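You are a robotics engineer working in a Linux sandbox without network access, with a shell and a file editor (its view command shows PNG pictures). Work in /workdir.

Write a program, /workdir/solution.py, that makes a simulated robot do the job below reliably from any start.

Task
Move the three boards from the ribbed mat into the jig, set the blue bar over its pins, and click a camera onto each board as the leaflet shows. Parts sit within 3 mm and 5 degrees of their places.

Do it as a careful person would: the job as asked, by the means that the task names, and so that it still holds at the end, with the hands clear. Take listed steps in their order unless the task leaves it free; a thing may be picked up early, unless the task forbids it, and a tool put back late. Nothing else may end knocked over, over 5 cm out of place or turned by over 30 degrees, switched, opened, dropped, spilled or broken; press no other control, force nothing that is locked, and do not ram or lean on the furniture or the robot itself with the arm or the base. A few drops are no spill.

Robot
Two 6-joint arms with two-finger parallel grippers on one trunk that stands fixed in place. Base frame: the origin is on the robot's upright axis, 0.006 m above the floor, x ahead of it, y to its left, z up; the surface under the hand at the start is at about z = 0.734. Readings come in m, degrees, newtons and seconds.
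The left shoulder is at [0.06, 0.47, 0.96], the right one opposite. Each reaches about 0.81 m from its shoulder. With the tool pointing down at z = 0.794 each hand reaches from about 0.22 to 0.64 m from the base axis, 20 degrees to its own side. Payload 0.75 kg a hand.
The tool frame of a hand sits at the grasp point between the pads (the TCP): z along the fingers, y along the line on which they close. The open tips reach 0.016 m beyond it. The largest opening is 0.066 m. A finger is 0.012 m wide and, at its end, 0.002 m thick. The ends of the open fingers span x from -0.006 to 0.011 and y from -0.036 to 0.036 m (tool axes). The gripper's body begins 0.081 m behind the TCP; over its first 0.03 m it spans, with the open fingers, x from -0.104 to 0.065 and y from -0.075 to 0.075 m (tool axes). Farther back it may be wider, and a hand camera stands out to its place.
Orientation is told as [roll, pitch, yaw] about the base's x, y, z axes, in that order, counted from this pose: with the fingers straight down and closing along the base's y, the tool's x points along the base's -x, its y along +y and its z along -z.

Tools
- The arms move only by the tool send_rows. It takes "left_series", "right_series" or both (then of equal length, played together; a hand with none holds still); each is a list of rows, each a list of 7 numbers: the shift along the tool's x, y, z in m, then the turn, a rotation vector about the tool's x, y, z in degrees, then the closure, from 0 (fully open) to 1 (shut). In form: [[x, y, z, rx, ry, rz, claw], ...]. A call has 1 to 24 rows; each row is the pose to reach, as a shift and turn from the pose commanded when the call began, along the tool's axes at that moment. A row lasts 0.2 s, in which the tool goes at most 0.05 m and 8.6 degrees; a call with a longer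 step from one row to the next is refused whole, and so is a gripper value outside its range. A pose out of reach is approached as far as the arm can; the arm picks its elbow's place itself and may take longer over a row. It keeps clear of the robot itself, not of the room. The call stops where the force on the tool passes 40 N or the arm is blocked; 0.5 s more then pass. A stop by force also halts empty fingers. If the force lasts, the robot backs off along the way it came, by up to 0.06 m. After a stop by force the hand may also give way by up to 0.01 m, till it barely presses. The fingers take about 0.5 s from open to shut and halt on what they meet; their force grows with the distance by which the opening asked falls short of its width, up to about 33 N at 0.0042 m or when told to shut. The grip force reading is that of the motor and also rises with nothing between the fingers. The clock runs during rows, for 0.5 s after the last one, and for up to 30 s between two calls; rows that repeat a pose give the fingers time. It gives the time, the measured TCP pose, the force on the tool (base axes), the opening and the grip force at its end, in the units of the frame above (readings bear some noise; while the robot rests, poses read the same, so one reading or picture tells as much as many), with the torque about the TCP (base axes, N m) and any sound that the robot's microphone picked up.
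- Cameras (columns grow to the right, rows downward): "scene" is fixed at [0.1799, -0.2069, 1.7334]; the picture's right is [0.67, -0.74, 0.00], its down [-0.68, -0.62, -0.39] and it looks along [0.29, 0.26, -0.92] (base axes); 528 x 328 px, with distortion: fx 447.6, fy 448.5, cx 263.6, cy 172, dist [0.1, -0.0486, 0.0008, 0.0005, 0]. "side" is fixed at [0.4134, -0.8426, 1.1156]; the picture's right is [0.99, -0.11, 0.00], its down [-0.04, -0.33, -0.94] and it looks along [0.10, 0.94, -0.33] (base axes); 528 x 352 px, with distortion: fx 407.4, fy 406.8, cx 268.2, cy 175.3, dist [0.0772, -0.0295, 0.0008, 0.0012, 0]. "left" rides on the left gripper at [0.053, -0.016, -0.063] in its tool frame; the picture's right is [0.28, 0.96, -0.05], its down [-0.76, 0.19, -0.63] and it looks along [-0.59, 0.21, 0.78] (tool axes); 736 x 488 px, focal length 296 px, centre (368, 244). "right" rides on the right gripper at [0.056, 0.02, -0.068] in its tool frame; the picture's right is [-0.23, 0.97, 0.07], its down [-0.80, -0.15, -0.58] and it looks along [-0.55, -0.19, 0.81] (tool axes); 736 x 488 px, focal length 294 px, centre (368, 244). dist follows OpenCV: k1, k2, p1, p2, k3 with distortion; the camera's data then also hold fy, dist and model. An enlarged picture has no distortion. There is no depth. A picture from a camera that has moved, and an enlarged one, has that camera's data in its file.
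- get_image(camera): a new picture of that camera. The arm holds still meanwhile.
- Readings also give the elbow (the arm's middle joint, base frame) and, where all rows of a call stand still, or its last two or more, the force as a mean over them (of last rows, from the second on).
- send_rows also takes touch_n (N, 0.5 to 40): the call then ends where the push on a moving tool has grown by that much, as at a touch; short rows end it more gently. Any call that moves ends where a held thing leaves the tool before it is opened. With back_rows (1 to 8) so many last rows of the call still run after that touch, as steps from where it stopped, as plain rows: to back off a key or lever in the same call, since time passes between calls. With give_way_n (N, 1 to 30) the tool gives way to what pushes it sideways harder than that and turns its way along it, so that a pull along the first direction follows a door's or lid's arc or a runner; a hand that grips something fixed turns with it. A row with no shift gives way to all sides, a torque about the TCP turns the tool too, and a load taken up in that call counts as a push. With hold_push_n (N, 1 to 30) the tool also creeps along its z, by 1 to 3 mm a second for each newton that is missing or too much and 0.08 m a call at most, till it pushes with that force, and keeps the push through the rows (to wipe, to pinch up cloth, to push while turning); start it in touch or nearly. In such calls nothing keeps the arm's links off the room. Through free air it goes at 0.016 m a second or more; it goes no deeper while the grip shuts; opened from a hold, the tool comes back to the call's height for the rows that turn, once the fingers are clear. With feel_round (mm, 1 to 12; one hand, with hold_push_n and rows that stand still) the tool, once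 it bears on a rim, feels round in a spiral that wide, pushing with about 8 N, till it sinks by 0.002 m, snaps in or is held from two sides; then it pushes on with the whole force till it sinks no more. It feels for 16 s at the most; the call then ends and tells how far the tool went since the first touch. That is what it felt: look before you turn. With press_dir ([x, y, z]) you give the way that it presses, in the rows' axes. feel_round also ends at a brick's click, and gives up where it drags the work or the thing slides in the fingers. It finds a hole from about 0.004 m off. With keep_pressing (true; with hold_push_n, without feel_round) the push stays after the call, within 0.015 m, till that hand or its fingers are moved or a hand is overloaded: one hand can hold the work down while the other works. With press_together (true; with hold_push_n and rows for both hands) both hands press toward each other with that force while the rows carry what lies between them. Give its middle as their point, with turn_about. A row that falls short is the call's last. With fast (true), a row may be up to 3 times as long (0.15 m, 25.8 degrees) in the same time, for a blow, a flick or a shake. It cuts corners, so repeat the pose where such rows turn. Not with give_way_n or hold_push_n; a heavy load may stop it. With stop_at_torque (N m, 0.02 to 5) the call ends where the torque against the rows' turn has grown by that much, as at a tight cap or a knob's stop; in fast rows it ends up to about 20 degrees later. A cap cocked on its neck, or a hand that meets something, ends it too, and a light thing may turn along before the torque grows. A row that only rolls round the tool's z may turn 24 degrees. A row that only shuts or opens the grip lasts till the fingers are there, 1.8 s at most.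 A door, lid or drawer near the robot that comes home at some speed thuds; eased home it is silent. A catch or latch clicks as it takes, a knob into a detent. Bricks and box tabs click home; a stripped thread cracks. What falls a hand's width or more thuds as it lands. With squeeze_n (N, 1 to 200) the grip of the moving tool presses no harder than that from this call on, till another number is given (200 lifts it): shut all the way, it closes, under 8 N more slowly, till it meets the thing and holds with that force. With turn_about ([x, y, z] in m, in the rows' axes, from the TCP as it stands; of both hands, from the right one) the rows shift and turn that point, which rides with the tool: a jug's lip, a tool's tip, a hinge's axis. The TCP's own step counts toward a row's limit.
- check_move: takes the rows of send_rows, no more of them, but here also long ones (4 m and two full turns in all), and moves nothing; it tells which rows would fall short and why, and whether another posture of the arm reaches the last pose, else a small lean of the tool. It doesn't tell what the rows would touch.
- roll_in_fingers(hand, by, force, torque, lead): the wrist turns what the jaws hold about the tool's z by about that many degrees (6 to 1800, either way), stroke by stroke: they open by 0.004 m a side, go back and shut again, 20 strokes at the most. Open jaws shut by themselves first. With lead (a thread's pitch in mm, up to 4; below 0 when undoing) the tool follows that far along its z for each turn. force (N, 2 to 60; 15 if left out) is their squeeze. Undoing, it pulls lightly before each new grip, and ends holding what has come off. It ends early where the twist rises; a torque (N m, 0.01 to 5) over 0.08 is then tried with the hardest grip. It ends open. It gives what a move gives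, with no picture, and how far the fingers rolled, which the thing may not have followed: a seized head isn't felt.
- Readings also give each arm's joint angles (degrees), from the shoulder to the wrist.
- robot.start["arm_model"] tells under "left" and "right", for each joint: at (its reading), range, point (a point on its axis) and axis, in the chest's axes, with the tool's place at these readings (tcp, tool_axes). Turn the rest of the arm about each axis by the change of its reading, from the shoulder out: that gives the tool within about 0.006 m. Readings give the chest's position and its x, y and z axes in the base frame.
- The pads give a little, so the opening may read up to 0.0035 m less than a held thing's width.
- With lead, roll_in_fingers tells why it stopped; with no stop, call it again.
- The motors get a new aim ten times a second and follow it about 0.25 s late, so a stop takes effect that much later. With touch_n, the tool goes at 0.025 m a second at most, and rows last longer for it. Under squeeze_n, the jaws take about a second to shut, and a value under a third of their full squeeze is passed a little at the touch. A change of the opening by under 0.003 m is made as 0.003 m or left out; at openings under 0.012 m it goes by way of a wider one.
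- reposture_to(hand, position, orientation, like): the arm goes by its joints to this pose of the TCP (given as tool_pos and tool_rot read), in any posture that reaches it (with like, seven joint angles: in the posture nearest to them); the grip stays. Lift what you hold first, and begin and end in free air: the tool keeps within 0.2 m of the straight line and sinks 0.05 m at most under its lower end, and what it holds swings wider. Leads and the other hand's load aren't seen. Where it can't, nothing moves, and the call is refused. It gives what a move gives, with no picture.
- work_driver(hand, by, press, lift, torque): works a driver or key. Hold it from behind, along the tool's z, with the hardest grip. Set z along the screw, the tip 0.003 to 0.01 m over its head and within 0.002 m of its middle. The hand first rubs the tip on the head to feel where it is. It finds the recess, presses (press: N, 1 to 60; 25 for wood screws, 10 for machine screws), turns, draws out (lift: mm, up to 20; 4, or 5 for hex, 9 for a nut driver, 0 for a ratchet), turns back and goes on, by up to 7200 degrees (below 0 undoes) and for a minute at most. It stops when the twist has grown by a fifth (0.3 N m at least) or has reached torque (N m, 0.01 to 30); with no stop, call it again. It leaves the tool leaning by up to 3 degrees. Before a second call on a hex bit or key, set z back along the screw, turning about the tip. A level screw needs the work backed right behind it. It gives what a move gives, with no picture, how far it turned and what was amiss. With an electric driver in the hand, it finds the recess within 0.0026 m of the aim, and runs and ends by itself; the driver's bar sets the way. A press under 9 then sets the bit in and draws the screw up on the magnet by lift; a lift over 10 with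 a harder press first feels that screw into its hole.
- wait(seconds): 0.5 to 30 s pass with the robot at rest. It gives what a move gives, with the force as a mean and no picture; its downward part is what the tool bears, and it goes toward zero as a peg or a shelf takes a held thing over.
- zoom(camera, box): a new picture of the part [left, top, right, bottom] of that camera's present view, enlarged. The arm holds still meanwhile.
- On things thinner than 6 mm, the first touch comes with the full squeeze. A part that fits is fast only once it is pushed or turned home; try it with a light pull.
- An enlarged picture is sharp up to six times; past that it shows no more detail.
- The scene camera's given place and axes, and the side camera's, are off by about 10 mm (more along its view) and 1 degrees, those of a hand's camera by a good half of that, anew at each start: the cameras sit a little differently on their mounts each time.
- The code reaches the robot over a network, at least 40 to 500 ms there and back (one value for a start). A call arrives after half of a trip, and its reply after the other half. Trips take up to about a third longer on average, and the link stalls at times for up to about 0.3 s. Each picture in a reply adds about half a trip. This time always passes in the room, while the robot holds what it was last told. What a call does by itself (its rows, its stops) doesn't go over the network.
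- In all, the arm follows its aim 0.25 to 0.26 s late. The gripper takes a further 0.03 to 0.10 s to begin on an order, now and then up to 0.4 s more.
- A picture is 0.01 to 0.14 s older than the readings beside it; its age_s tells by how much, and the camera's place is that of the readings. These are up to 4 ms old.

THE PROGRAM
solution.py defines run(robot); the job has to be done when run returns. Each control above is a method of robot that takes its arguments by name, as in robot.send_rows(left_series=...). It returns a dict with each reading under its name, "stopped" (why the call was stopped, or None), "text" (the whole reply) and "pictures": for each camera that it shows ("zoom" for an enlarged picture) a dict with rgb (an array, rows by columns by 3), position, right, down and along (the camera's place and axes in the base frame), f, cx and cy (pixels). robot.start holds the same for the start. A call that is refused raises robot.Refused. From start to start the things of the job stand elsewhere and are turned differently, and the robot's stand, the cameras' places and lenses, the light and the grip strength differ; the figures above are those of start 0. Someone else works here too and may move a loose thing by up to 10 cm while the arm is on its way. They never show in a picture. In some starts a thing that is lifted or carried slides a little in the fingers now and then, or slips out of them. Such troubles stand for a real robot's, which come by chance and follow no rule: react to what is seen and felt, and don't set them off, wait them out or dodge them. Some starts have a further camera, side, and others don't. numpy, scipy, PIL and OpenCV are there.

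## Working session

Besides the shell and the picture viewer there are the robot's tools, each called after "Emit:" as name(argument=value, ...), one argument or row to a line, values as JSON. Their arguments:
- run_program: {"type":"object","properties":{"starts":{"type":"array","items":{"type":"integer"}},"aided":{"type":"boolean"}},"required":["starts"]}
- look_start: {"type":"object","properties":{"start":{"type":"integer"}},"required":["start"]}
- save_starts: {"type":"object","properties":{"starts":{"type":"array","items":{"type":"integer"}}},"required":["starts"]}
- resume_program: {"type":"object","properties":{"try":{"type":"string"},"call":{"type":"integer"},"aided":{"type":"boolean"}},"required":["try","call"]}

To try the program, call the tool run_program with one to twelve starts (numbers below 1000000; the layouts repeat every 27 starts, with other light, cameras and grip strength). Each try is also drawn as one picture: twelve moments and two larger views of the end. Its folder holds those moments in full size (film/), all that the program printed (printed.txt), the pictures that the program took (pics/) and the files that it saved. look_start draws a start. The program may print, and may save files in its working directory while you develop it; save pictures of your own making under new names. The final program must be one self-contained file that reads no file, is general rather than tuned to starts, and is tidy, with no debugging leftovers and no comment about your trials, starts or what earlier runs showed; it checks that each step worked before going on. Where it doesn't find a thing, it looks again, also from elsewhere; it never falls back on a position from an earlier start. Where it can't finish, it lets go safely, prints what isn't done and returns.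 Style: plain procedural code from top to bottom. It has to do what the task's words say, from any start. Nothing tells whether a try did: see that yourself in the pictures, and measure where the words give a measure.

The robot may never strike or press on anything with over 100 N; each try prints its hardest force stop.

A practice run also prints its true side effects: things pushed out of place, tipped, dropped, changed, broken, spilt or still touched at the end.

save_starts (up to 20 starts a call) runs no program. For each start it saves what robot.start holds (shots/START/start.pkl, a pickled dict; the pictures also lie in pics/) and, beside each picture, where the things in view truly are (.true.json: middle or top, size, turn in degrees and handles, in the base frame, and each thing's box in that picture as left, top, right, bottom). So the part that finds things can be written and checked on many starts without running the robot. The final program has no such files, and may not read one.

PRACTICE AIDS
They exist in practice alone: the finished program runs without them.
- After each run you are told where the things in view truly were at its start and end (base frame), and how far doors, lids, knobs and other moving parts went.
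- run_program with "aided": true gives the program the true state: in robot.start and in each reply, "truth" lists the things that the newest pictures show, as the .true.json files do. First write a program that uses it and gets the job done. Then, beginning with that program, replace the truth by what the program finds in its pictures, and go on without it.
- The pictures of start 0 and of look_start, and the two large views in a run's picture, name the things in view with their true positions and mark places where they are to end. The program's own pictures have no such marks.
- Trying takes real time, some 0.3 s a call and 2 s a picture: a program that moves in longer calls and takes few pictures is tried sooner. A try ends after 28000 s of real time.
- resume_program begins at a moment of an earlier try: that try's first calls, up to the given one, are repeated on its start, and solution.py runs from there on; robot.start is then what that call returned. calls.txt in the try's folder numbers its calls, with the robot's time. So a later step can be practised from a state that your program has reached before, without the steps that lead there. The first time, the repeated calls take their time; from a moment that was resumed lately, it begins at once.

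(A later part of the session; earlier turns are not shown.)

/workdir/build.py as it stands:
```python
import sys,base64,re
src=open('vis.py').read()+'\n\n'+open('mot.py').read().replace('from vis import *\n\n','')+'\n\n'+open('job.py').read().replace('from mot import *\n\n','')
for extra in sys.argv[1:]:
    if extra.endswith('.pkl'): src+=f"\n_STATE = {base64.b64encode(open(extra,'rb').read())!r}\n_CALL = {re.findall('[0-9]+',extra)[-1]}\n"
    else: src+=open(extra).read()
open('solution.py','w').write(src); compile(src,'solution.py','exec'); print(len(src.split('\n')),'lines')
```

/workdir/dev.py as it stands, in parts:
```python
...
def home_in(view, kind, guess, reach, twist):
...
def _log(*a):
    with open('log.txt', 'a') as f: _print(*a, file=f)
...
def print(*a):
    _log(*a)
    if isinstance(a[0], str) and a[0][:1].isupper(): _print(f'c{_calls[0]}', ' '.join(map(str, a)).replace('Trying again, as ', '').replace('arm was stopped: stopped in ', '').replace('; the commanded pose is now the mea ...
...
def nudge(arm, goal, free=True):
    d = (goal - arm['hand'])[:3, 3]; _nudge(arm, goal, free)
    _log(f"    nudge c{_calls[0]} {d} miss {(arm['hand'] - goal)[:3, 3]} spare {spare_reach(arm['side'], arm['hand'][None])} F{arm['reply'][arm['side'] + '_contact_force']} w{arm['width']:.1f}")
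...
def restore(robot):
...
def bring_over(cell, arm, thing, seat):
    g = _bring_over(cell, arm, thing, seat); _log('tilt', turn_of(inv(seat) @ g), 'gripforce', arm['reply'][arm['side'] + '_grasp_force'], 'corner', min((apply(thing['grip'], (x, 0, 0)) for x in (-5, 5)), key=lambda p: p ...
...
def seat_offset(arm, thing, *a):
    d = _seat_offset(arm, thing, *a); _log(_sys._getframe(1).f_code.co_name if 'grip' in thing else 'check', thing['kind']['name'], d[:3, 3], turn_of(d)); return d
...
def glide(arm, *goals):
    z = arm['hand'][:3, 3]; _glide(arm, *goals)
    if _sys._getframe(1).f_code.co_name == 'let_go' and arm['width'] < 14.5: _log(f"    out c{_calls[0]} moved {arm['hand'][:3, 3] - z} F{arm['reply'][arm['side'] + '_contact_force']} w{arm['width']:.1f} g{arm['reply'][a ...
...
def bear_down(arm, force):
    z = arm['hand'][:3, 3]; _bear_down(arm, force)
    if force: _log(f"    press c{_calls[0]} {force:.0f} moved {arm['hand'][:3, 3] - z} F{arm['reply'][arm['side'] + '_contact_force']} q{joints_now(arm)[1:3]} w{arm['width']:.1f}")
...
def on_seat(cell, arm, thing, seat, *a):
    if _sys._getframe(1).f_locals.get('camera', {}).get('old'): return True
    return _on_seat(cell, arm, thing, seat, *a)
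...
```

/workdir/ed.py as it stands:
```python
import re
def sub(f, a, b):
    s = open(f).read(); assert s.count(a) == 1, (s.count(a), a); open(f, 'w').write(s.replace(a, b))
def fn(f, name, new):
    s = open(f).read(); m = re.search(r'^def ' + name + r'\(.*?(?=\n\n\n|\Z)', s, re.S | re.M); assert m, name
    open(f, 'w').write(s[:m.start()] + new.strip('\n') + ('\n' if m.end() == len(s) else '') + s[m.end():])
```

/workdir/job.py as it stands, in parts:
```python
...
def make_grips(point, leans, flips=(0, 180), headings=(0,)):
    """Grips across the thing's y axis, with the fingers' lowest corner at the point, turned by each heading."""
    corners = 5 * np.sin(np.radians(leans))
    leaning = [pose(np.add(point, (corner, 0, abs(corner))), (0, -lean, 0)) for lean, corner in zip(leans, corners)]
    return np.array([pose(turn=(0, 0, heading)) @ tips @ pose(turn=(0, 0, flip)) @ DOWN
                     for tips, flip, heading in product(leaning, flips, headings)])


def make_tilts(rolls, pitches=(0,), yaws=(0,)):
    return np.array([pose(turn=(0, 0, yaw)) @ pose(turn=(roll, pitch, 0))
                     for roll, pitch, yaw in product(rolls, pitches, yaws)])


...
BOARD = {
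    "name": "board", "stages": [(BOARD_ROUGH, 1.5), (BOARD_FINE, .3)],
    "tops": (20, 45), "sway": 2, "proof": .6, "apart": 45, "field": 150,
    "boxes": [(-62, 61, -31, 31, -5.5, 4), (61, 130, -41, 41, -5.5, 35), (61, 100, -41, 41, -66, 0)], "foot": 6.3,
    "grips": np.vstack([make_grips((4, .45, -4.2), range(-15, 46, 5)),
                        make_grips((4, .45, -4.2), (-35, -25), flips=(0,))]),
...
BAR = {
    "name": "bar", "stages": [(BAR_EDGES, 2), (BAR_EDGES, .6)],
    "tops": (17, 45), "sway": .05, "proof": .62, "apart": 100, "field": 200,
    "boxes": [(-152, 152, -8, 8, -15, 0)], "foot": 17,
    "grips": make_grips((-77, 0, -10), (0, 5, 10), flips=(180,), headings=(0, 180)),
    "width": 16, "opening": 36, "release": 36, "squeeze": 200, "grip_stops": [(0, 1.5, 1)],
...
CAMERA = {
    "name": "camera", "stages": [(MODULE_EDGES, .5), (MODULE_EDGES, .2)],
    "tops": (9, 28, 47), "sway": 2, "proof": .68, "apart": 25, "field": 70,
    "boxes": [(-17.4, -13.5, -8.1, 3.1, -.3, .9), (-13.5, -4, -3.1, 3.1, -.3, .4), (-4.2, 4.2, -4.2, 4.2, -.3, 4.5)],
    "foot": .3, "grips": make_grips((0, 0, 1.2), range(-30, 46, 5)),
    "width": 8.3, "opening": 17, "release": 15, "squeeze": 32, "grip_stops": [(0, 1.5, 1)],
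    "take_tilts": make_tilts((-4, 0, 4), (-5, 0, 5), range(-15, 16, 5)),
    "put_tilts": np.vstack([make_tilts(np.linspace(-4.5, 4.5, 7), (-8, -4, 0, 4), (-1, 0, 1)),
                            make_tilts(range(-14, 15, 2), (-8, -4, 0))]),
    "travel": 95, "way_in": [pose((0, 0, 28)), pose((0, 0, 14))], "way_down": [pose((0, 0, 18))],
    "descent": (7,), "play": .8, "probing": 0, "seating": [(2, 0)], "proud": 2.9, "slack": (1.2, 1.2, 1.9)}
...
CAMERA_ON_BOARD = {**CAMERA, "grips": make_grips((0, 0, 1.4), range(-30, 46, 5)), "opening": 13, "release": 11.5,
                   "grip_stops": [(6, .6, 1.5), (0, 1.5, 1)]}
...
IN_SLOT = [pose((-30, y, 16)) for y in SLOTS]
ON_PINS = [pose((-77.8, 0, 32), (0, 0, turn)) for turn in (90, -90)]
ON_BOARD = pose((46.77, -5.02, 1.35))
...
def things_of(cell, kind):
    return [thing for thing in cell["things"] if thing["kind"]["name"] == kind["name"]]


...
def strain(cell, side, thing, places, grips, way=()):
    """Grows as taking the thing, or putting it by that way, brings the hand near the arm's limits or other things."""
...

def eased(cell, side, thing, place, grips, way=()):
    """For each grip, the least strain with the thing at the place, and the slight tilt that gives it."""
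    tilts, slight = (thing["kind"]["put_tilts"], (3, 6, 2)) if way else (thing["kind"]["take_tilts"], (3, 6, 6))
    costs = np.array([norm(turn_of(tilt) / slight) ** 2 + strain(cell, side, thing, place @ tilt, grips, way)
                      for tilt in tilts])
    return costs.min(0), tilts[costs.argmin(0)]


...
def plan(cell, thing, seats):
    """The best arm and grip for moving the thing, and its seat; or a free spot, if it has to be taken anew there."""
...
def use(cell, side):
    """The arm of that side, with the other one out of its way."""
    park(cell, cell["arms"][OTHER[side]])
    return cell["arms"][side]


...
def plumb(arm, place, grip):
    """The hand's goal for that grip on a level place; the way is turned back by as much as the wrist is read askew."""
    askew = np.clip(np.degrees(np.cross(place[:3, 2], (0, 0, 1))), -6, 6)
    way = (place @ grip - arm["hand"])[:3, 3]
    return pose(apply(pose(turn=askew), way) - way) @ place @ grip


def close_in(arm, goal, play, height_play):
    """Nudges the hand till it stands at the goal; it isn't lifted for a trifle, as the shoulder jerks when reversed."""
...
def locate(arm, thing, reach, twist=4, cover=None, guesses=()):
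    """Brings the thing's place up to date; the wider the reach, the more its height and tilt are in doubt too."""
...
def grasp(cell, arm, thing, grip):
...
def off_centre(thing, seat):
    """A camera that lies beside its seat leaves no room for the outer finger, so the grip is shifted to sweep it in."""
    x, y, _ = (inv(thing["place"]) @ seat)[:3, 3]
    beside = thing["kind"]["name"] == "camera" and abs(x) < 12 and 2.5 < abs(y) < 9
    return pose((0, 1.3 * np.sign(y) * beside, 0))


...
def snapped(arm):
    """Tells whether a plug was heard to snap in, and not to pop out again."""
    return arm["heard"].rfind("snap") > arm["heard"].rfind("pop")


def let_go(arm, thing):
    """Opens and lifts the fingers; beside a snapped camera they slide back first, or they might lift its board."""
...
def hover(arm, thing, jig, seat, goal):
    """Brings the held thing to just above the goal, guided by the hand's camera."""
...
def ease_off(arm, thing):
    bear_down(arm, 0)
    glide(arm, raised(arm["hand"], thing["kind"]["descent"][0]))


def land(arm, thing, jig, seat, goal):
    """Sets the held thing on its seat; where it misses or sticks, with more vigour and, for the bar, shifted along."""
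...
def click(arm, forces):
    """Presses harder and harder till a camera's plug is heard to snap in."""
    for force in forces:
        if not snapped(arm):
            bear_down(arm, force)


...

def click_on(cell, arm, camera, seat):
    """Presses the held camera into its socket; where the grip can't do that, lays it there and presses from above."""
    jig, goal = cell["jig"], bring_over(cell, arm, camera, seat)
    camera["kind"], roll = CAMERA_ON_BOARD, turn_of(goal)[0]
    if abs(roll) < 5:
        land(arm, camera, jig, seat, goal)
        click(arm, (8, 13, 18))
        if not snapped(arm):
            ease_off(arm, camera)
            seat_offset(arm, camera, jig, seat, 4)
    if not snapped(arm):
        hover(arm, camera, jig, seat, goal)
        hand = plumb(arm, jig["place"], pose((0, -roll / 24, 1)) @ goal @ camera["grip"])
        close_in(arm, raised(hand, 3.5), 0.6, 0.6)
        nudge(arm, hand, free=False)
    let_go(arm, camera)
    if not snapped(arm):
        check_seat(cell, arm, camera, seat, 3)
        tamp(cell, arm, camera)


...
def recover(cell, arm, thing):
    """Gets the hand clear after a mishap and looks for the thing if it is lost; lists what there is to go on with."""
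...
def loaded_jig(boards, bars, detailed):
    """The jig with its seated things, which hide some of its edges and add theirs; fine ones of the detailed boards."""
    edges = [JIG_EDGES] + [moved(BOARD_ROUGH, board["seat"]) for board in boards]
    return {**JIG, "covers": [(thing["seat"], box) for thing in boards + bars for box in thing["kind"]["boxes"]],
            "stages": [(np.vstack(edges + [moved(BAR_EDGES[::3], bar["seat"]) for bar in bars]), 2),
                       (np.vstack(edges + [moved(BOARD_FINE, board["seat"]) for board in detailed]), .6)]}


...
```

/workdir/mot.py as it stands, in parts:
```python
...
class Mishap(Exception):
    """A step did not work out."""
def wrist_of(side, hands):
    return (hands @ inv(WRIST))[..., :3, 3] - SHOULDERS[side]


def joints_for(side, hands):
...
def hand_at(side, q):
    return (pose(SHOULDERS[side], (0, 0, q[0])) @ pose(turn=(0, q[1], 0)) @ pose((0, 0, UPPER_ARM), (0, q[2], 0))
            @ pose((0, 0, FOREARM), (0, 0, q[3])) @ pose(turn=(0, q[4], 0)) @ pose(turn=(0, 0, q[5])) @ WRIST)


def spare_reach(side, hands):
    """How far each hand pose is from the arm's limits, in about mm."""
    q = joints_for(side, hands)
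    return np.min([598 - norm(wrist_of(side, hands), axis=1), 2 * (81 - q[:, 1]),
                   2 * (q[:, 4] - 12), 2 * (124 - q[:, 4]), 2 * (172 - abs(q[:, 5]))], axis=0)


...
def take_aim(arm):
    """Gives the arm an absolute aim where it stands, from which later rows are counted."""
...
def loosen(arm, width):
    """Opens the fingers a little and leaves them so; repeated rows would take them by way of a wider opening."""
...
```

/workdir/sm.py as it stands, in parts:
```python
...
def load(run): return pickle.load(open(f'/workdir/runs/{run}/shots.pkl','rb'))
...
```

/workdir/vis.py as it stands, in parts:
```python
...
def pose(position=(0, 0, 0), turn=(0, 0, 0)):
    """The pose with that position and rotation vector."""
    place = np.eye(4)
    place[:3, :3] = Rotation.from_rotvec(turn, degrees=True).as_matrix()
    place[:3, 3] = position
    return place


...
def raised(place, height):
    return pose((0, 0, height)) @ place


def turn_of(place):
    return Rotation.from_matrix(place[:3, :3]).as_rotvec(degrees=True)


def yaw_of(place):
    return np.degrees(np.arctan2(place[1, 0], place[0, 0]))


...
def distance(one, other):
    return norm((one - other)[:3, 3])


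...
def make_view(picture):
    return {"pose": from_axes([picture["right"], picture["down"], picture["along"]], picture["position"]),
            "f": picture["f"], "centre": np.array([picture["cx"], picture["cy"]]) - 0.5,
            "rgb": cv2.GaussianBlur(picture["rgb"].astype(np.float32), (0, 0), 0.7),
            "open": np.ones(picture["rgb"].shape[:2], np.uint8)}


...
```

```bash
cd /workdir && cat > t4.py <<'EOF'
from job import *
import json,sys
from PIL import Image
np.set_printoptions(suppress=True, precision=1, linewidth=200)
def V(run,n):
    d=json.load(open(f'runs/{run}/pics/{n}_zoom.json')); d['rgb']=np.array(Image.open(f'runs/{run}/pics/{n}_zoom.png').convert('RGB')); return make_view(d)
if __name__=='__main__':
    run='118_start1003'
    a,b=V(run,564),V(run,565)
    g=pose((550,-78,767),(0,0,6))
    for v in a,b:
        v['open'][v['rgb'].max(2)<0]=0
    board,q=home_in(a,BOARD,[g@pose((0,0,h)) for h in (0,-10,10)],30,8); print(q,board[:3,3],turn_of(board))
    boards=[{'seat':s,'kind':BOARD} for s in IN_SLOT]; bar={'seat':ON_PINS[0],'kind':BAR}
    for det in ([boards[2]],[],[boards[1]]):
        kind=loaded_jig(boards if det==[boards[2]] else boards[:2],[bar],det)
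        jig,q=home_in(b,kind,[board@inv(IN_SLOT[2])],16,5); off=inv(jig@IN_SLOT[2])@board; print(q,off[:3,3],turn_of(off))
EOF
python t4.py
```

```text
0.7693726937269373 [542.6 -63.5 767.7] [ 3.2 -3.6  4.9]
0.584247258225324 [ 0.2 -0.3  1.6] [ 0.1 -2.5 -0.4]
0.4857142857142857 [-0.1 -1.1  2.5] [-0.  -2.7 -0.5]Traceback (most recent call last):
  File "/workdir/t4.py", line 16, in <module>
    kind=loaded_jig(boards if det==[boards[2]] else boards[:2],[bar],det)
                              ^^^^^^^^^^^^^^^^
ValueError: The truth value of an array with more than one element is ambiguous. Use a.any() or a.all()
```

```bash
cd /workdir
cat > x_mix.py <<'EOF'

def tamp(*a): pass
def _run(robot):
    global tilted_seat
    cell = restore(robot)
    camera = next(t for t in cell["things"] if "grip" in t); arm = cell["arms"][camera["side"]]; jig = cell["jig"]
    n = sum("seat" in t for t in things_of(cell, CAMERA)); sign = -1 if arm["side"] == "left" else 1
    board = next(b for b in things_of(cell, BOARD) if distance(b["seat"], IN_SLOT[n]) < 9)
    seat = board["seat"] @ ON_BOARD; camera["kind"] = CAMERA_ON_BOARD
    grip = make_grips((0, 0, 1.4), (45,), flips=(180,))[0]
    for roll, pitch, yaw in MIX:
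        def tilted_seat(cell, thing, seat):
            g = thing["grip"]; lean = np.degrees(np.arctan2(g[0, 2], -g[2, 2]))
            return seat @ pose(turn=(0, 0, sign * yaw)) @ pose(turn=(sign * roll, np.clip(lean - 45 + pitch, -5, 1), 0))
        try:
            if "grip" not in camera: grasp(cell, arm, camera, off_centre(camera, jig["place"] @ seat) @ grip)
            goal = bring_over(cell, arm, camera, seat)
            hover(arm, camera, jig, seat, goal)
            hand = plumb(arm, jig["place"], pose((0, -sign * .4, 1)) @ goal @ camera["grip"])
            close_in(arm, raised(hand, 3.5), 0.6, 0.6)
            nudge(arm, hand, free=False)
            held = seat_offset(arm, camera, jig, seat, 3); spare = spare_reach(arm["side"], arm["hand"][None])
            h0 = arm["hand"]
            bear_down(arm, 0); h1 = arm["hand"]
            g = camera.pop("grip"); camera.update(place=arm["hand"] @ inv(g), misses=0)
            loosen(arm, 11.5); h2 = arm["hand"]; w = arm["width"]
            try: mid = seat_offset(arm, camera, jig, seat, 4); locate(arm, camera, 3, 15); mid = inv(jig["place"] @ seat) @ camera["place"]
            except Mishap: mid = pose((9, 9, 9))
            glide(arm, raised(arm["hand"], 30)); h3 = arm["hand"]
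            ok = on_seat(cell, arm, camera, seat, 25)
            off = inv(jig["place"] @ seat) @ camera["place"]; R = jig["place"][:3, :3].T
            _log("RES", roll, yaw, spare, "held", held[:3, 3], turn_of(held), "bd", R @ (h1 - h0)[:3, 3], "lo", R @ (h2 - h1)[:3, 3], f"w{w:.1f} mid", mid[:3, 3], f"{yaw_of(mid):.1f}", "up", (R @ (h3 - h2)[:3, 3])[:2], "->", off[:3, 3], f"{yaw_of(off):.1f}")
            if not ok: raise Mishap("off")
        except Mishap as m:
            _log("RES", roll, yaw, m)
            if snapped(arm): break
            found = recover(cell, arm, camera)
            if not found: break
            camera = found[0]
MIX = ((10, 0, 3), (13, 0, 0)) * 10
EOF
python build.py dev.py keep/105_start213/state392.pkl x_mix.py
```

```text
1706 lines
```

Emit:
resume_program(
  try="105_start213",
  call=392,
)

```text
start 213: the program ran to its end; ended at 2337 s after 950 calls; force stops 0; side effects: none; picture: runs/119_start213/film.png
truly, at the start (base frame, m): terminal board middle [0.527, 0.359, 0.752], turned 95.0 degrees; terminal board middle [0.563, 0.25, 0.752], turned 99.0 degrees; terminal board middle [0.544, 0.154, 0.752], turned -71.0 degrees; hold-down bar middle [0.38, -0.06, 0.741], turned -93.0 degrees; scanner camera module middle [0.461, -0.276, 0.75], turned -137.0 degrees; scanner camera module middle [0.422, -0.308, 0.75], turned -141.0 degrees; scanner camera module middle [0.495, -0.311, 0.75], turned 38.0 degrees; scanner camera module middle [0.456, -0.347, 0.75], turned -153.0 degrees; second receipt printer middle [0.468, 0.236, 0.757], turned to -12.9 degrees (shut 0.0, open 40.0); module rest middle [0.459, -0.31, 0.74], turned -138.0 degrees; first receipt printer middle [0.431, 0.351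, 0.757], turned to -12.9 degrees (shut 0.0, open 40.0); third receipt printer middle [0.633, 0.184, 0.764], turned to 0.0 degrees (shut 0.0, open 40.0); ribbed foam mat middle [0.584, 0.256, 0.739], turned -86.0 degrees
truly, at the end (base frame, m): terminal board middle [0.569, -0.08, 0.756], turned -86.0 degrees; terminal board middle [0.575, -0.172, 0.756], turned -86.0 degrees; terminal board middle [0.561, 0.012, 0.756], turned -85.0 degrees; hold-down bar middle [0.52, -0.083, 0.766], turned -85.0 degrees; scanner camera module middle [0.461, -0.276, 0.75], turned -137.0 degrees; scanner camera module middle [0.422, -0.308, 0.75], turned -141.0 degrees; scanner camera module middle [0.495, -0.311, 0.75], turned 38.0 degrees; scanner camera module middle [0.601, 0.008, 0.761], turned -83.0 degrees; third receipt printer middle [0.653, 0.026, 0.768], turned to -0.0 degrees (shut 0.0, open 40.0); first receipt printer middle [0.663, -0.075, 0.768], turned to -0.0 degrees (shut 0.0, open 40.0); second receipt printer middle [0.67, -0.166, 0.768], turned to -0.0 degrees (shut 0.0, open 40.0); ribbed foam mat middle [0.586, 0.256, 0.739], turned -86.0 degrees; camera leaflet middle [0.831, -0.102, 0.865], turned -84.0 degrees; carton of card readers middle [0.812, 0.242, 0.815], turned -53.0 degrees; carton of shield cans middle [0.81, 0.245, 0.76], turned -48.0 degrees; module rest middle [0.459, -0.31, 0.74], turned -138.0 degrees
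truly, parts that move: second receipt printer turns from 0 (shut) to 40 (open) degrees: -12.9 at the start, -12.9 to -0 on the way, -0 at the end; first receipt printer turns from 0 (shut) to 40 (open) degrees: -12.9 at the start, -12.9 to -0 on the way, -0 at the end; third receipt printer turns from 0 (shut) to 40 (open) degrees: 0 at the start, 0 to 0 on the way, -0 at the end
real 1393 cpu 149
```

```bash
cd /workdir && grep RES runs/119*/log.txt | tr -s ' ' | sed 's/\[ /[/g; s/ \]/]/g' | cut -c5-200
```

```text
10 3 [7.5] held [1.1 -1.1 5.] [-10.4 0.7 -3.5] bd [-0.8 0.8 -1.5] lo [-0.1 -0.8 0.9] w11.2 mid [-0.2 -0.6 1.3] -3.6 up [-1.3 -1.6] -> [-0.2 -0. 1.3] -1.3
13 0 [2.6] held [-0.3 -1.1 2.5] [-12. -0.9 -0.3] bd [1. 0. 3.3] lo [0.4 -0.7 0.6] w11.0 mid [-0.5 0.1 1.6] 3.5 up [0.1 -2.7] -> [-0.4 0.3 0.6] 4.0
10 3 [8.3] held [-0.2 -1.1 1.7] [-9.6 0.5 -3.4] bd [-0.2 -0.1 1.5] lo [0.2 0.4 0.3] w11.2 mid [-0. -1.5 0.7] -10.4 up [-0.7 -2.2] -> [0.1 -0.1 0.8] -3.2
13 0 [5.7] held [-0.3 -0.7 1.6] [-12.7 -1.5 -0.4] bd [0.2 -0.5 -0.] lo [-1.7 0.2 -1.6] w11.0 mid [0.1 -1.3 0.4] -2.2 up [-1.7 -1.4] -> [-0.1 0.8 0.5] 6.7
10 3 [1.5] held [-0.5 -0.9 1.4] [-9.5 2. -2.8] bd [-0.1 -0.5 1.1] lo [1.3 -0.3 2.5] w11.2 mid [-0.4 -1.5 0.8] -11.0 up [-0.5 -1.8] -> [-0.3 -0.9 1.1] -8.8
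13 0 [2.9] held [0. -1.2 1.9] [-12. -0.5 -0.3] bd [0.8 -0.1 1.1] lo [-0. -1.2 0.2] w11.2 mid [-0.4 -2.2 1.2] -14.8 up [-0.5 -4.] -> [-0.4 -1.6 1.1] -12.5
10 3 [4.1] held [0.1 -3.1 4.4] [-8.9 -1.6 -4.] bd [-0.3 -0.6 0.7] lo [0.3 0.4 0.7] w11.2 mid [-0.1 -1.9 1.4] -7.5 up [-1.6 -4.4] -> [-0.5 -1.5 1.] -10.3
13 0 [4.8] held [0.6 -0.4 4.] [-11.5 -2.1 -0.7] bd [-0.2 -0.8 0.7] lo [-0.4 0.1 -0.5] w11.2 mid [0.1 -1.5 0.6] -3.4 up [-0.5 -2.4] -> [-0.1 -0.5 1.1] -0.9
10 3 [8.1] held [-0.1 -1.2 3.2] [-10.3 -2.8 -3.8] bd [0.5 -1.6 0.9] lo [-0.2 -0.1 -0.1] w11.2 mid [-0.4 -3.3 1.5] -23.0 up [-0.9 -2.8] -> [0. -2.3 1.4] -17.4
13 0 [6.5] held [0.9 -1.4 4.2] [-14.3 0.2 -0.5] bd [0.4 1.1 1.3] lo [0.9 -1.4 1.] w11.2 mid [-0.1 0. 0.7] 5.8 up [-1. -1.4] -> [0.1 0.5 1.2] 2.4
10 3 [1.5] held [-0.9 -1.5 2.8] [-9.5 1.6 -2.8] bd [1. 0.1 0.8] lo [-1.4 0.3 0.] w11.2 mid [-0.1 -0.8 0.8] -5.7 up [-0.4 -0.8] -> [-0.1 -0.2 1.1] -4.2
13 0 [0.8] held [-0.3 -0.6 2.4] [-12.2 0.6 0.3] bd [0.6 0.3 0.5] lo [-0.7 -1.1 0.] w11.2 mid [-0.1 -0.5 1.5] 2.4 up [-1.3 -2.5] -> [-0. 0.4 1.] 4.2
10 3 [2.8] held [-0.5 -1.1 1.1] [-9.3 0.3 -3.3] bd [0.1 -0.2 0.7] lo [-0.7 -0.8 -0.3] w11.2 mid [0.3 -1.1 0.5] -5.5 up [-1.5 -2.2] -> [0.3 -0.6 0.7] -4.2
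13 0 [2.] held [-0.5 -0.7 3.2] [-11.6 1.4 0.3] bd [0.4 -1.3 0.3] lo [-0.1 -0.2 -0.] w11.2 mid [-0.1 -1.7 1.5] -7.1 up [-0.5 -4.2] -> [-0. -0.8 1.2] -3.7
10 3 [4.2] held [-0.3 -1.1 1.5] [-9.7 -0.2 -2.9] bd [0.1 -0.2 0.7] lo [-0.8 -0.9 -1.9] w11.2 mid [0. -0.9 0.6] -0.5 up [-0.3 -1.9] -> [-0. -0.5 0.7] 0.7
13 0 [0.8] held [2.4 -2. 9.1] [-11.3 -2.3 -0.7] bd [0.5 -0.5 0.5] lo [-0.4 0.2 -0.4] w11.2 mid [2.1 -2.8 -0.6] 7.0 up [-1.2 -2.6] -> [2.1 -2.4 -0.7] 7.7
13 0 off
10 3 [4.] held [-0.1 -1.4 1.6] [-10.1 1.1 -3.5] bd [1. -0.2 1.4] lo [-0.1 0. -0.1] w11.0 mid [-0.2 -0.8 0.9] -3.8 up [-1.7 -1.9] -> [-0.3 0.3 1.4] 0.1
13 0 [1.5] held [-0.1 -0.5 2.7] [-12.3 0.4 0.1] bd [0.9 -0.5 3.] lo [-0.7 -1.1 -1.3] w11.2 mid [0. -0.9 1.1] -5.2 up [-0.8 -1.8] -> [-0.1 -0.7 1.5] -4.1
10 3 [3.4] held [-0.2 -0.8 1.5] [-9.2 -2.9 -3.4] bd [0.7 -0.4 0.6] lo [-1.6 -1.7 -1.] w11.2 mid [-0.1 -2.1 0.7] -10.3 up [-1.4 -1.8] -> [-0.2 -1.5 1.] -9.1
13 0 [5.6] held [-0.2 -1.1 2.2] [-13. -1. -0.3] bd [0.3 0.2 -0.] lo [-1.2 -0.4 -0.4] w11.2 mid [0.2 -0.9 0.5] -0.2 up [-1.4 -1.2] -> [-0. 0.1 1.2] 2.1
```

```bash
cd /workdir && grep -n "nudge" runs/119*/log.txt | awk '{print}' | grep -B9 -E "miss \[[^]]* [6-9]\.[0-9]?\s*\]" | tr -s ' ' | cut -c1-140 | head -40; python - <<'EOF'
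import pickle,glob
from mot import *
np.set_printoptions(suppress=True, precision=2, linewidth=200)
M=pickle.load(open(glob.glob('runs/119*/moves.pkl')[0],'rb'))
for i,m in enumerate(M):
    s=m['side']
    if m['step']==1:
        miss=(hand_at(s,m['q1'])-hand_at(s,m['want'][-1]))[:3,3]
        if miss[2]>4.5:
            for m in M[i-6:i+1]:
                print(m['step'],'want',m['want'][-1][:5],'aim',joints_for(s,m['aim1'][None])[0][:5],'got',m['q1'][:5], 'wrist',round(norm(wrist_of(s,m['aim1'])),1))
            print()
EOF
```

```text
647: nudge c1116 [-0.5 -0.8 -6. ] miss [ 0.5 -1.1 0.8] spare [1.4] F[0.2, -1.2, 0.5] w7.2
648: nudge c1117 [-0.5 1.1 -0.8] miss [-1.5 2.1 -4. ] spare [1.2] F[-4.3, 5.0, 1.1] w7.2
649: nudge c1119 [ 1.5 -2.1 4. ] miss [ 0.7 -0.8 2.6] spare [1.9] F[5.8, -5.5, -2.0] w7.2
650: nudge c1121 [-0.7 0.8 -2.6] miss [-0.8 0.4 -1.4] spare [1.7] F[-2.5, 3.5, 1.6] w7.2
654: nudge c1124 [ 0.9 0. -1. ] miss [-0.7 -0.9 -1.3] spare [1.2] F[-0.7, -0.5, 0.9] w7.2
655: nudge c1125 [0.7 0.9 1.3] miss [-0.6 -1.1 -1.6] spare [1.] F[1.1, -0.8, 0.4] w7.2
656: nudge c1127 [0.6 1.1 1.6] miss [-1.4 0.1 -0.7] spare [1.4] F[1.2, -1.8, -2.2] w7.2
657: nudge c1129 [ 1.4 -0.1 0.7] miss [-0.9 -1. -1.3] spare [0.7] F[0.2, -0.3, 0.0] w7.2
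658: nudge c1130 [0.9 1. 1.3] miss [-0.3 0.6 1.5] spare [1.] F[-5.8, 5.5, 2.8] w7.2
659: nudge c1131 [ 0.3 -0.6 -5. ] miss [ 2. -2.2 8.5] spare [0.8] F[-1.6, 2.5, 3.0] w7.2
1 want [-47.88  80.22  28.72  43.75  41.82] aim [-47.81  79.45  28.36  43.81  41.7 ] got [-47.87  80.14  29.07  43.66  41.68] wrist 587.3
1 want [-47.87  80.34  29.07  44.38  41.38] aim [-47.8   79.6   28.72  44.53  41.21] got [-47.92  80.39  29.23  44.39  41.08] wrist 586.9
1 want [-47.92  80.42  29.23  44.81  41.29] aim [-47.85  79.66  28.88  44.96  41.3 ] got [-47.95  80.48  29.18  44.65  41.02] wrist 586.7
1 want [-47.95  80.36  29.18  44.95  41.36] aim [-47.88  77.78  28.83  45.15  41.45] got [-48.05  80.3   29.3   44.81  41.63] wrist 586.7
1 want [-48.05  80.39  29.3   45.69  41.35] aim [-47.98  79.65  28.95  45.93  41.26] got [-48.17  80.63  29.    45.51  41.51] wrist 586.6
1 want [-48.17  80.66  29.    46.08  41.71] aim [-48.09  79.85  28.65  46.37  41.67] got [-48.21  80.52  28.75  45.78  42.32] wrist 587.0
1 want [-48.21  81.09  28.75  46.52  41.61] aim [-48.14  80.32  28.4   46.91  41.28] got [-48.21  80.61  28.33  46.35  41.73] wrist 587.3
```

```bash
cd /workdir
cat > e.py <<'EOF'
from ed import *
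fn('job.py','make_tilts','''def make_tilts(rolls, pitches=(0,), yaws=(0,), slight=(3, 6, 6), least=0):
    """Tilts, each with a cost that grows from the least as its angles pass those that count as slight."""
    return [(pose(turn=(0, 0, angles[2])) @ pose(turn=(*angles[:2], 0)), least + norm(np.divide(angles, slight)) ** 2)
            for angles in product(rolls, pitches, yaws)]
''')
sub('job.py','''    "put_tilts": np.vstack([make_tilts(np.linspace(-4.5, 4.5, 7), (-8, -4, 0, 4), (-1, 0, 1)),
                            make_tilts(range(-14, 15, 2), (-8, -4, 0))]),
''','''    "put_tilts": [*make_tilts(np.linspace(-4.5, 4.5, 7), (-8, -4, 0, 4), (-1, 0, 1), slight=(3, 6, 2)),
                  *make_tilts(range(-14, 15, 2), (-4, -2, 0), (-2, 0, 2), slight=(6, 4, 2), least=5.5)],
''')
fn('job.py','eased','''def eased(cell, side, thing, place, grips, way=()):
    """For each grip, the least strain with the thing at the place, and the slight tilt that gives it."""
    tilts = thing["kind"]["put_tilts" if way else "take_tilts"]
    costs = np.array([cost + strain(cell, side, thing, place @ tilt, grips, way) for tilt, cost in tilts])
    return costs.min(0), [tilts[i][0] for i in costs.argmin(0)]
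''')
fn('job.py','click_on','''def lay_on(arm, camera, jig, seat, goal):
    """Lowers the held camera till it is seen just over its socket, aimed against the drift of a rolled hand."""
    wanted = -turn_of(goal)[0] / 24
    aside = 2 * wanted
    for leeway in (0.6, 0.7, 0.9, 1.2, 1.6):
        hover(arm, camera, jig, seat, pose((0, aside, 0)) @ goal)
        hand = plumb(arm, jig["place"], pose((0, aside, 1)) @ goal @ camera["grip"])
        close_in(arm, raised(hand, 3.5), 0.6, 0.6)
        nudge(arm, hand, free=False)
        _, off, height = seat_offset(arm, camera, jig, seat, 3)[:3, 3] - (0, wanted, 0)
        if snapped(arm) or abs(off) < leeway and height < 3.2 + leeway:
            return
        aside -= np.clip(off / 2, -0.6, 0.6)
    raise Mishap("the camera did not come down over its socket")


def click_on(cell, arm, camera, seat):
    """Presses the held camera into its socket; where the grip can't do that, lays it there and presses from above."""
    jig, goal = cell["jig"], bring_over(cell, arm, camera, seat)
    camera["kind"] = CAMERA_ON_BOARD
    if abs(turn_of(goal)[0]) < 5:
        land(arm, camera, jig, seat, goal)
        click(arm, (8, 13, 18))
        if not snapped(arm):
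            ease_off(arm, camera)
            seat_offset(arm, camera, jig, seat, 4)
    if not snapped(arm):
        lay_on(arm, camera, jig, seat, goal)
    let_go(arm, camera)
    if not snapped(arm):
        check_seat(cell, arm, camera, seat, 3)
        tamp(cell, arm, camera)
''')
EOF
python e.py && cat > x_mix.py <<'EOF'

def tamp(*a): pass
_lay_on = lay_on
def lay_on(arm, camera, jig, seat, goal):
    c = _calls[0]; _lay_on(arm, camera, jig, seat, goal); h = inv(jig["place"] @ seat) @ camera["place"]
    _held[:] = [_calls[0] - c, spare_reach(arm["side"], arm["hand"][None]), "held", h[:3, 3], turn_of(h)]
_held = []
def check_seat(*a): pass
def _run(robot):
    cell = restore(robot)
    camera = next(t for t in cell["things"] if "grip" in t); arm = cell["arms"][camera["side"]]; jig = cell["jig"]
    n = sum("seat" in t for t in things_of(cell, CAMERA))
    board = next(b for b in things_of(cell, BOARD) if distance(b["seat"], IN_SLOT[n]) < 9)
    seat = board["seat"] @ ON_BOARD
    for _ in range(14):
        try:
            if "grip" not in camera:
                take_aim(arm)
                way = plan(cell, camera, [seat])
                if way["side"] != arm["side"] or "seat" not in way: _log("RES other", way["side"], "seat" in way)
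                arm = use(cell, way["side"])
                grasp(cell, arm, camera, off_centre(camera, jig["place"] @ seat) @ way["grip"])
            click_on(cell, arm, camera, seat)
            ok = on_seat(cell, arm, camera, seat, 25)
            off = inv(jig["place"] @ seat) @ camera["place"]
            _log("RES", *_held, "->", off[:3, 3], f"{yaw_of(off):.1f}")
            if not ok: raise Mishap("off")
        except Mishap as m:
            _log("RES", m)
            if snapped(arm): break
            found = recover(cell, arm, camera)
            if not found: break
            camera = found[0]
EOF
python build.py dev.py keep/105_start231/state357.pkl x_mix.py
```

```text
1712 lines
```

Emit:
resume_program(
  try="105_start231",
  call=357,
)

```text
start 231: the program ran to its end; ended at 1085 s after 160 calls; force stops 0; side effects: cam module b is still touched; picture: runs/120_start231/film.png
truly, at the start (base frame, m): terminal board middle [0.469, 0.46, 0.768], turned 101.0 degrees; terminal board middle [0.478, 0.382, 0.768], turned 101.0 degrees; terminal board middle [0.511, 0.27, 0.768], turned 93.0 degrees; hold-down bar middle [0.341, -0.012, 0.757], turned -106.0 degrees; scanner camera module middle [0.455, -0.2, 0.766], turned 97.0 degrees; scanner camera module middle [0.455, -0.253, 0.766], turned -81.0 degrees; scanner camera module middle [0.51, -0.203, 0.766], turned 83.0 degrees; scanner camera module middle [0.505, -0.252, 0.766], turned -98.0 degrees; third receipt printer middle [0.415, 0.267, 0.773], turned to -12.9 degrees (shut 0.0, open 40.0); second receipt printer middle [0.383, 0.365, 0.773], turned to -12.9 degrees (shut 0.0, open 40.0); module rest middle [0.479, -0.226, 0.756], turned -95.0 degrees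; first receipt printer middle [0.374, 0.443, 0.773], turned to -12.9 degrees (shut 0.0, open 40.0); ribbed foam mat middle [0.518, 0.379, 0.755], turned -83.0 degrees
truly, at the end (base frame, m): terminal board middle [0.567, 0.095, 0.772], turned -89.0 degrees; terminal board middle [0.569, 0.002, 0.772], turned -89.0 degrees; terminal board middle [0.57, -0.09, 0.772], turned -90.0 degrees; hold-down bar middle [0.52, 0.001, 0.782], turned -89.0 degrees; scanner camera module middle [0.454, -0.201, 0.766], turned 97.0 degrees; scanner camera module middle [0.609, -0.004, 0.778], turned -108.0 degrees; scanner camera module middle [0.51, -0.204, 0.766], turned 83.0 degrees; scanner camera module middle [0.607, 0.088, 0.776], turned -90.0 degrees; second receipt printer middle [0.663, 0.006, 0.784], turned to -0.0 degrees (shut 0.0, open 40.0); third receipt printer middle [0.664, -0.087, 0.784], turned to -0.0 degrees (shut 0.0, open 40.0); first receipt printer middle [0.662, 0.096, 0.784], turned to -0.0 degrees (shut 0.0, open 40.0); camera leaflet middle [0.841, 0.004, 0.881], turned -89.0 degrees; module rest middle [0.479, -0.227, 0.756], turned -95.0 degrees; ribbed foam mat middle [0.519, 0.379, 0.755], turned -82.0 degrees; carton of card readers middle [0.83, 0.337, 0.831], turned -95.0 degrees; carton of shield cans middle [0.83, 0.341, 0.776], turned -90.0 degrees
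truly, parts that move: third receipt printer turns from 0 (shut) to 40 (open) degrees: -12.9 at the start, -12.9 to -0 on the way, -0 at the end; second receipt printer turns from 0 (shut) to 40 (open) degrees: -12.9 at the start, -12.9 to -0 on the way, -0 at the end; first receipt printer turns from 0 (shut) to 40 (open) degrees: -12.9 at the start, -12.9 to -0 on the way, -0 at the end
real 290 cpu 24
```

```bash
cd /workdir && grep -E "RES|Trace|Error" runs/120*/log.txt | tr -s ' ' | sed 's/\[ /[/g; s/ \]/]/g' | cut -c5-200
```

```text
33 [4.4] held [0.3 -1.4 4.1] [12.3 -4.5 2.7] -> [-0.1 1.8 1.2] 15.4
60 [0.9] held [1.8 -1.2 2.7] [8.8 -4.6 2.1] -> [-0. -0.4 1.1] -7.6
other left True
the camera snapped in under the closing fingers
```

```bash
cd /workdir && grep -v "^  #" runs/120*/log.txt | tr -s ' ' | sed 's/\[ /[/g; s/ \]/]/g' | cut -c1-130
```

```text
== state 358 click_on cpu 0
bring_over camera [-45.8 -5. 62.6] [14.9 -0.3 0.9]
bring_over camera [-0.7 -6.3 27.7] [13.6 -1.6 1.9]
bring_over camera [-1.1 -2.9 13.2] [14. -1.6 2.2]
tilt [14. -1.8 2.] gripforce 31.7 corner [-0.6 -0. -0.1]
 nudge c370 [1. 1.7 -6.2] miss [-1.7 -1.6 -2.6] spare [5.1] F[-4.0, -3.9, 1.8] w7.0
 nudge c371 [1.7 1.6 2.6] miss [1. -0.4 0.2] spare [4.9] F[-0.2, -0.9, 0.3] w7.0
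 nudge c372 [-1. 0.4 -0.2] miss [-0.3 0.3 -1.2] spare [4.9] F[-0.8, 0.0, 1.1] w7.0
hover camera [-0.1 -0.3 5.7] [15.4 -2. 1.9]
 nudge c375 [0.1 -0.8 -1.2] miss [-0.3 1.3 0.9] spare [4.8] F[0.5, 1.1, 0.2] w7.0
 nudge c376 [0.3 -1.3 -0.9] miss [-1.3 1.4 -0.5] spare [4.4] F[0.2, 0.2, 1.2] w7.0
 nudge c377 [1.3 -1.4 0.] miss [-0.2 0.5 1.] spare [4.6] F[-2.3, -1.5, 1.4] w7.0
 nudge c378 [0.2 -0.5 -3.9] miss [-0.7 1.7 2.4] spare [4.1] F[-1.1, -0.4, 2.7] w7.0
lay_on camera [-0.5 0.4 3.1] [14.4 -3.8 2.4]
 nudge c382 [0.7 -2. 3.8] miss [-1.1 -1. -2.7] spare [4.8] F[-0.1, 1.1, -2.2] w7.0
 nudge c383 [1.1 1. 2.7] miss [-0.7 -0.2 -1.9] spare [4.6] F[1.7, 3.2, -2.7] w7.0
hover camera [-0.5 -1.8 5.3] [13.1 -3.5 1.9]
 nudge c387 [0.6 0.2 -0.9] miss [1. 0.9 2.6] spare [4.6] F[1.1, 0.2, 1.1] w7.0
 nudge c388 [-1. -0.9 -2.6] miss [0.5 0.2 0.1] spare [4.3] F[-0.6, -0.4, 1.2] w7.0
 nudge c389 [-0.5 -0.2 -3.6] miss [-0.8 1.9 2.8] spare [4.1] F[-2.0, -2.1, 2.3] w7.0
lay_on camera [-0.8 0.2 3.] [13.4 -4.6 2.6]
 nudge c393 [1.1 -2.3 3.9] miss [-2.3 -0.2 -3.] spare [4.8] F[-0.3, 0.0, -1.5] w7.0
 nudge c395 [2.3 0.2 3.] miss [-0.7 -0.6 -2.1] spare [4.7] F[-1.3, -1.3, 0.5] w7.0
hover camera [-0.4 -2.8 5.1] [12.5 -4.1 1.9]
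 nudge c398 [0.5 0.7 -0.8] miss [-0.2 0.5 0.8] spare [4.6] F[0.4, -0.3, 1.3] w7.0
 nudge c399 [0.2 -0.5 -0.8] miss [-0.2 0.5 0.4] spare [4.5] F[0.5, 0.0, 1.3] w7.0
 nudge c400 [0.2 -0.5 -3.9] miss [0.2 0.7 3.6] spare [4.4] F[-3.0, -2.4, 4.8] w7.0
lay_on camera [0.3 -1.4 4.1] [12.3 -4.5 2.7]
 loosen c404 moved [-2.6 0.3 -2.3] F[-0.9, 0.4, 1.1] w10.9 g0.1
 out c405 moved [-0.8 -1.6 28.2] F[3.9, 4.7, -3.2] w11.2 g0.2
check camera [-0.1 1.8 1.2] [-0.2 -0. 15.4]
RES 33 [4.4] held [0.3 -1.4 4.1] [12.3 -4.5 2.7] -> [-0.1 1.8 1.2] 15.4
plan camera [615.7 -2.4 774.6] cost 28.8 right lean 45 flip 
 nudge c417 [-0.1 0. -6.1] miss [1.5 0.4 3.3] spare [10.7] F[0.5, 0.0, 0.8] w24.0
 nudge c418 [-1.5 -0.4 -3.3] miss [-0.3 0.8 -0.1] spare [10.4] F[-0.7, -1.6, 0.8] w24.0
 nudge c421 [1. 0.2 -2.7] miss [-0.1 -0.1 1.2] spare [9.9] F[0.8, 0.5, 0.6] w13.1
 nudge c423 [-0.4 -0.1 -7.3] miss [0.1 -0.6 0.4] spare [8.5] F[-1.9, -3.0, 3.4] w13.1
== state 426 click_on cpu 11
bring_over camera [-0.9 1.8 2.4] [-0.6 -0.8 18.2]
bring_over camera [-0.3 0.3 7.4] [12.2 -1.2 3.]
tilt [12. 0.2 2.] gripforce 32.2 corner [0. 0. 1.5]
 nudge c432 [0.5 -1.3 -0.5] miss [-0.9 -0.1 -3.2] spare [5.4] F[-2.9, -3.1, 1.7] w7.4
 nudge c434 [0.9 0.1 3.2] miss [-1.2 1.4 0.1] spare [5.8] F[2.6, 3.4, -2.9] w7.0
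 nudge c436 [1.2 -1.4 -0.1] miss [-0.6 0.1 -0.5] spare [5.8] F[-0.2, -1.0, 2.3] w7.0
hover camera [-0.3 -0.8 6.] [12.6 -1.7 2.7]
 nudge c439 [0.4 -0.1 -1.6] miss [-1.2 0.8 -1.6] spare [5.] F[-1.7, -1.9, 1.0] w7.0
 nudge c440 [1.2 -0.8 1.6] miss [0.2 0.9 0.2] spare [4.9] F[0.2, 0.2, 1.2] w7.0
 nudge c441 [-0.2 -0.9 -0.2] miss [-0. 0.8 -0.5] spare [4.7] F[-2.0, -2.0, 1.2] w7.0
 nudge c442 [0. -0.8 0.] miss [-1. 0.9 -0.9] spare [4.6] F[-1.7, -1.8, 1.0] w7.0
 nudge c443 [1. -0.9 1.4] miss [-1. 0.9 -1.4] spare [4.6] F[-2.0, -1.8, 2.1] w7.0
 nudge c444 [1. -0.9 1.4] miss [-1. 0.8 -1.3] spare [4.6] F[-1.2, -0.7, 0.7] w7.0
 nudge c445 [1. -0.8 1.3] miss [-0.1 0.5 -0.6] spare [4.6] F[0.7, 2.3, 0.2] w7.0
 nudge c446 [0.1 -0.5 -2.9] miss [-0.4 1.2 2.] spare [4.4] F[-1.9, -1.2, 2.2] w7.0
lay_on camera [-0.2 0.3 2.7] [12.4 -2.9 2.6]
 nudge c450 [0.6 -1.7 4.1] miss [-0.9 1.4 2.5] spare [5.7] F[3.1, 3.1, -1.8] w7.0
 nudge c452 [0.9 -1.4 -2.5] miss [-0.2 -2. -1.1] spare [5.] F[-1.5, -1.9, 1.3] w7.0
 nudge c453 [0.2 2. 0.] miss [-0.2 -2. -2.1] spare [4.5] F[-1.6, -1.5, 0.9] w7.0
 nudge c455 [0.2 2. 3.3] miss [-0.2 2.1 1.9] spare [5.1] F[3.8, 5.0, -3.9] w7.0
 nudge c457 [0.2 -2.1 -1.9] miss [0.5 -1.7 -3.7] spare [3.6] F[-4.0, -4.6, 2.1] w7.0
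 nudge c459 [-0.5 1.7 3.7] miss [-0.7 1.8 0.7] spare [4.6] F[0.3, 1.8, -2.2] w7.0
 nudge c461 [0.7 -1.8 -0.7] miss [-0.9 0.3 -1.] spare [4.6] F[-2.3, -2.2, 0.5] w7.0
hover camera [-0.5 -1.3 5.9] [11.2 -2.8 2.5]
 nudge c464 [0.8 -0.1 -1.5] miss [0.1 -0.5 -1.2] spare [3.8] F[-1.1, -2.0, 1.2] w7.0
 nudge c466 [-0.1 0.5 1.2] miss [-0.7 1.6 1.] spare [4.1] F[2.3, 2.5, -1.9] w7.0
 nudge c468 [0.7 -1.6 -1.] miss [-0.6 2.6 2.6] spare [4.2] F[0.2, 0.3, 1.9] w7.0
 nudge c469 [0.6 -2.6 -2.6] miss [-1.3 1.2 0.] spare [3.6] F[-1.4, 0.1, 2.5] w7.0
 nudge c470 [1.3 -1.2 -0.] miss [-0.2 0.3 0.6] spare [3.4] F[0.4, 1.7, 0.9] w7.0
 nudge c471 [0.2 -0.3 -4.1] miss [-0.7 1.7 2.2] spare [2.7] F[-1.8, -1.3, 3.3] w7.0
lay_on camera [-0.5 0.2 2.7] [10.5 -4.6 2.7]
 nudge c475 [1. -2.1 4.] miss [-0.8 2.5 1.7] spare [3.4] F[1.6, 4.1, -2.7] w7.0
 nudge c477 [0.8 -2.5 -1.7] miss [0.3 0.6 2.5] spare [3.6] F[0.7, 0.6, 0.9] w7.0
 nudge c478 [-0.3 -0.6 -2.5] miss [0.1 0.4 -0.1] spare [3.] F[0.1, 0.2, 2.1] w7.0
hover camera [0.7 -1.6 6.5] [9.5 -5.4 2.4]
 nudge c481 [-0.2 -0.4 -2.3] miss [0.2 0.1 1.5] spare [3.1] F[0.5, 1.1, 1.2] w7.0
 nudge c482 [-0.2 -0.1 -1.5] miss [-0.6 -1. -1.4] spare [2.6] F[-2.6, -2.5, 3.2] w7.0
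 nudge c483 [0.6 1. 1.4] miss [-0.1 -0.9 -1.2] spare [2.5] F[-2.2, -3.3, 3.9] w7.0
 nudge c484 [0.1 0.9 1.2] miss [-0. -0.9 -1.2] spare [2.6] F[-2.5, -0.9, 2.5] w7.0
 nudge c486 [0. 0.9 1.2] miss [-1. 2.4 0.5] spare [2.4] F[2.7, 3.5, -2.3] w7.0
 nudge c488 [1. -2.4 -0.5] miss [0.2 0.2 -1.4] spare [1.3] F[-3.6, -3.9, 2.4] w7.0
 nudge c489 [-0.2 -0.2 -2.1] miss [0.8 0.8 2.4] spare [0.9] F[-3.8, -4.5, 4.2] w7.0
lay_on camera [1.8 -1.2 2.7] [8.8 -4.6 2.1]
 loosen c493 moved [-0.1 0.2 0.2] F[2.5, 3.1, -0.7] w11.2 g0.0
 out c494 moved [-0.6 0.1 27.6] F[2.9, 3.6, -2.7] w11.2 g0.1
check camera [-0. -0.4 1.1] [0.2 -0.3 -7.6]
RES 60 [0.9] held [1.8 -1.2 2.7] [8.8 -4.6 2.1] -> [-0. -0.4 1.1] -7.6
plan camera [616.7 -4.6 775.6] cost 34.8 left lean 45 flip 
RES other left True
 nudge c509 [0.2 -1.8 -4.2] miss [1.3 -0.1 0.6] spare [8.8] F[0.1, 0.1, 1.7] w24.3
 nudge c512 [-1.1 0.5 -3.9] miss [1. -0.7 1.5] spare [8.2] F[-1.2, 1.3, 1.2] w13.1
 nudge c513 [-1. 0.7 -1.5] miss [-0.5 0.1 -0.8] spare [8.2] F[-0.4, 0.4, 0.8] w13.1
 nudge c515 [0.9 -0. -5.1] miss [-0.6 0.3 -0.9] spare [6.7] F[-3.8, 4.0, 2.0] w13.1
RES the camera snapped in under the closing fingers
```

```bash
cd /workdir
cat > e.py <<'EOF'
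from ed import *
fn('job.py','lay_on','''def lay_on(arm, camera, jig, seat, goal):
    """Lowers the held camera till it is seen just over its socket, aimed against the drift of a rolled hand."""
    hover(arm, camera, jig, seat, goal)
    hand = plumb(arm, jig["place"], pose((0, -turn_of(goal)[0] / 24, 1)) @ goal @ camera["grip"])
    close_in(arm, raised(hand, 3.5), 0.6, 0.6)
    nudge(arm, hand, free=False)
    *aside, height = seat_offset(arm, camera, jig, seat, 3)[:3, 3]
    if not snapped(arm) and (norm(aside) > 2.4 or height > 5.2):
        raise Mishap("the camera did not come down over its socket")
''')
EOF
python e.py && sed -i 's/arm = use(cell, way\["side"\])/arm = use(cell, way["side"]); arm["heard"] = ""/' x_mix.py && python build.py dev.py keep/105_start231/state357.pkl x_mix.py
```

```text
1707 lines
```

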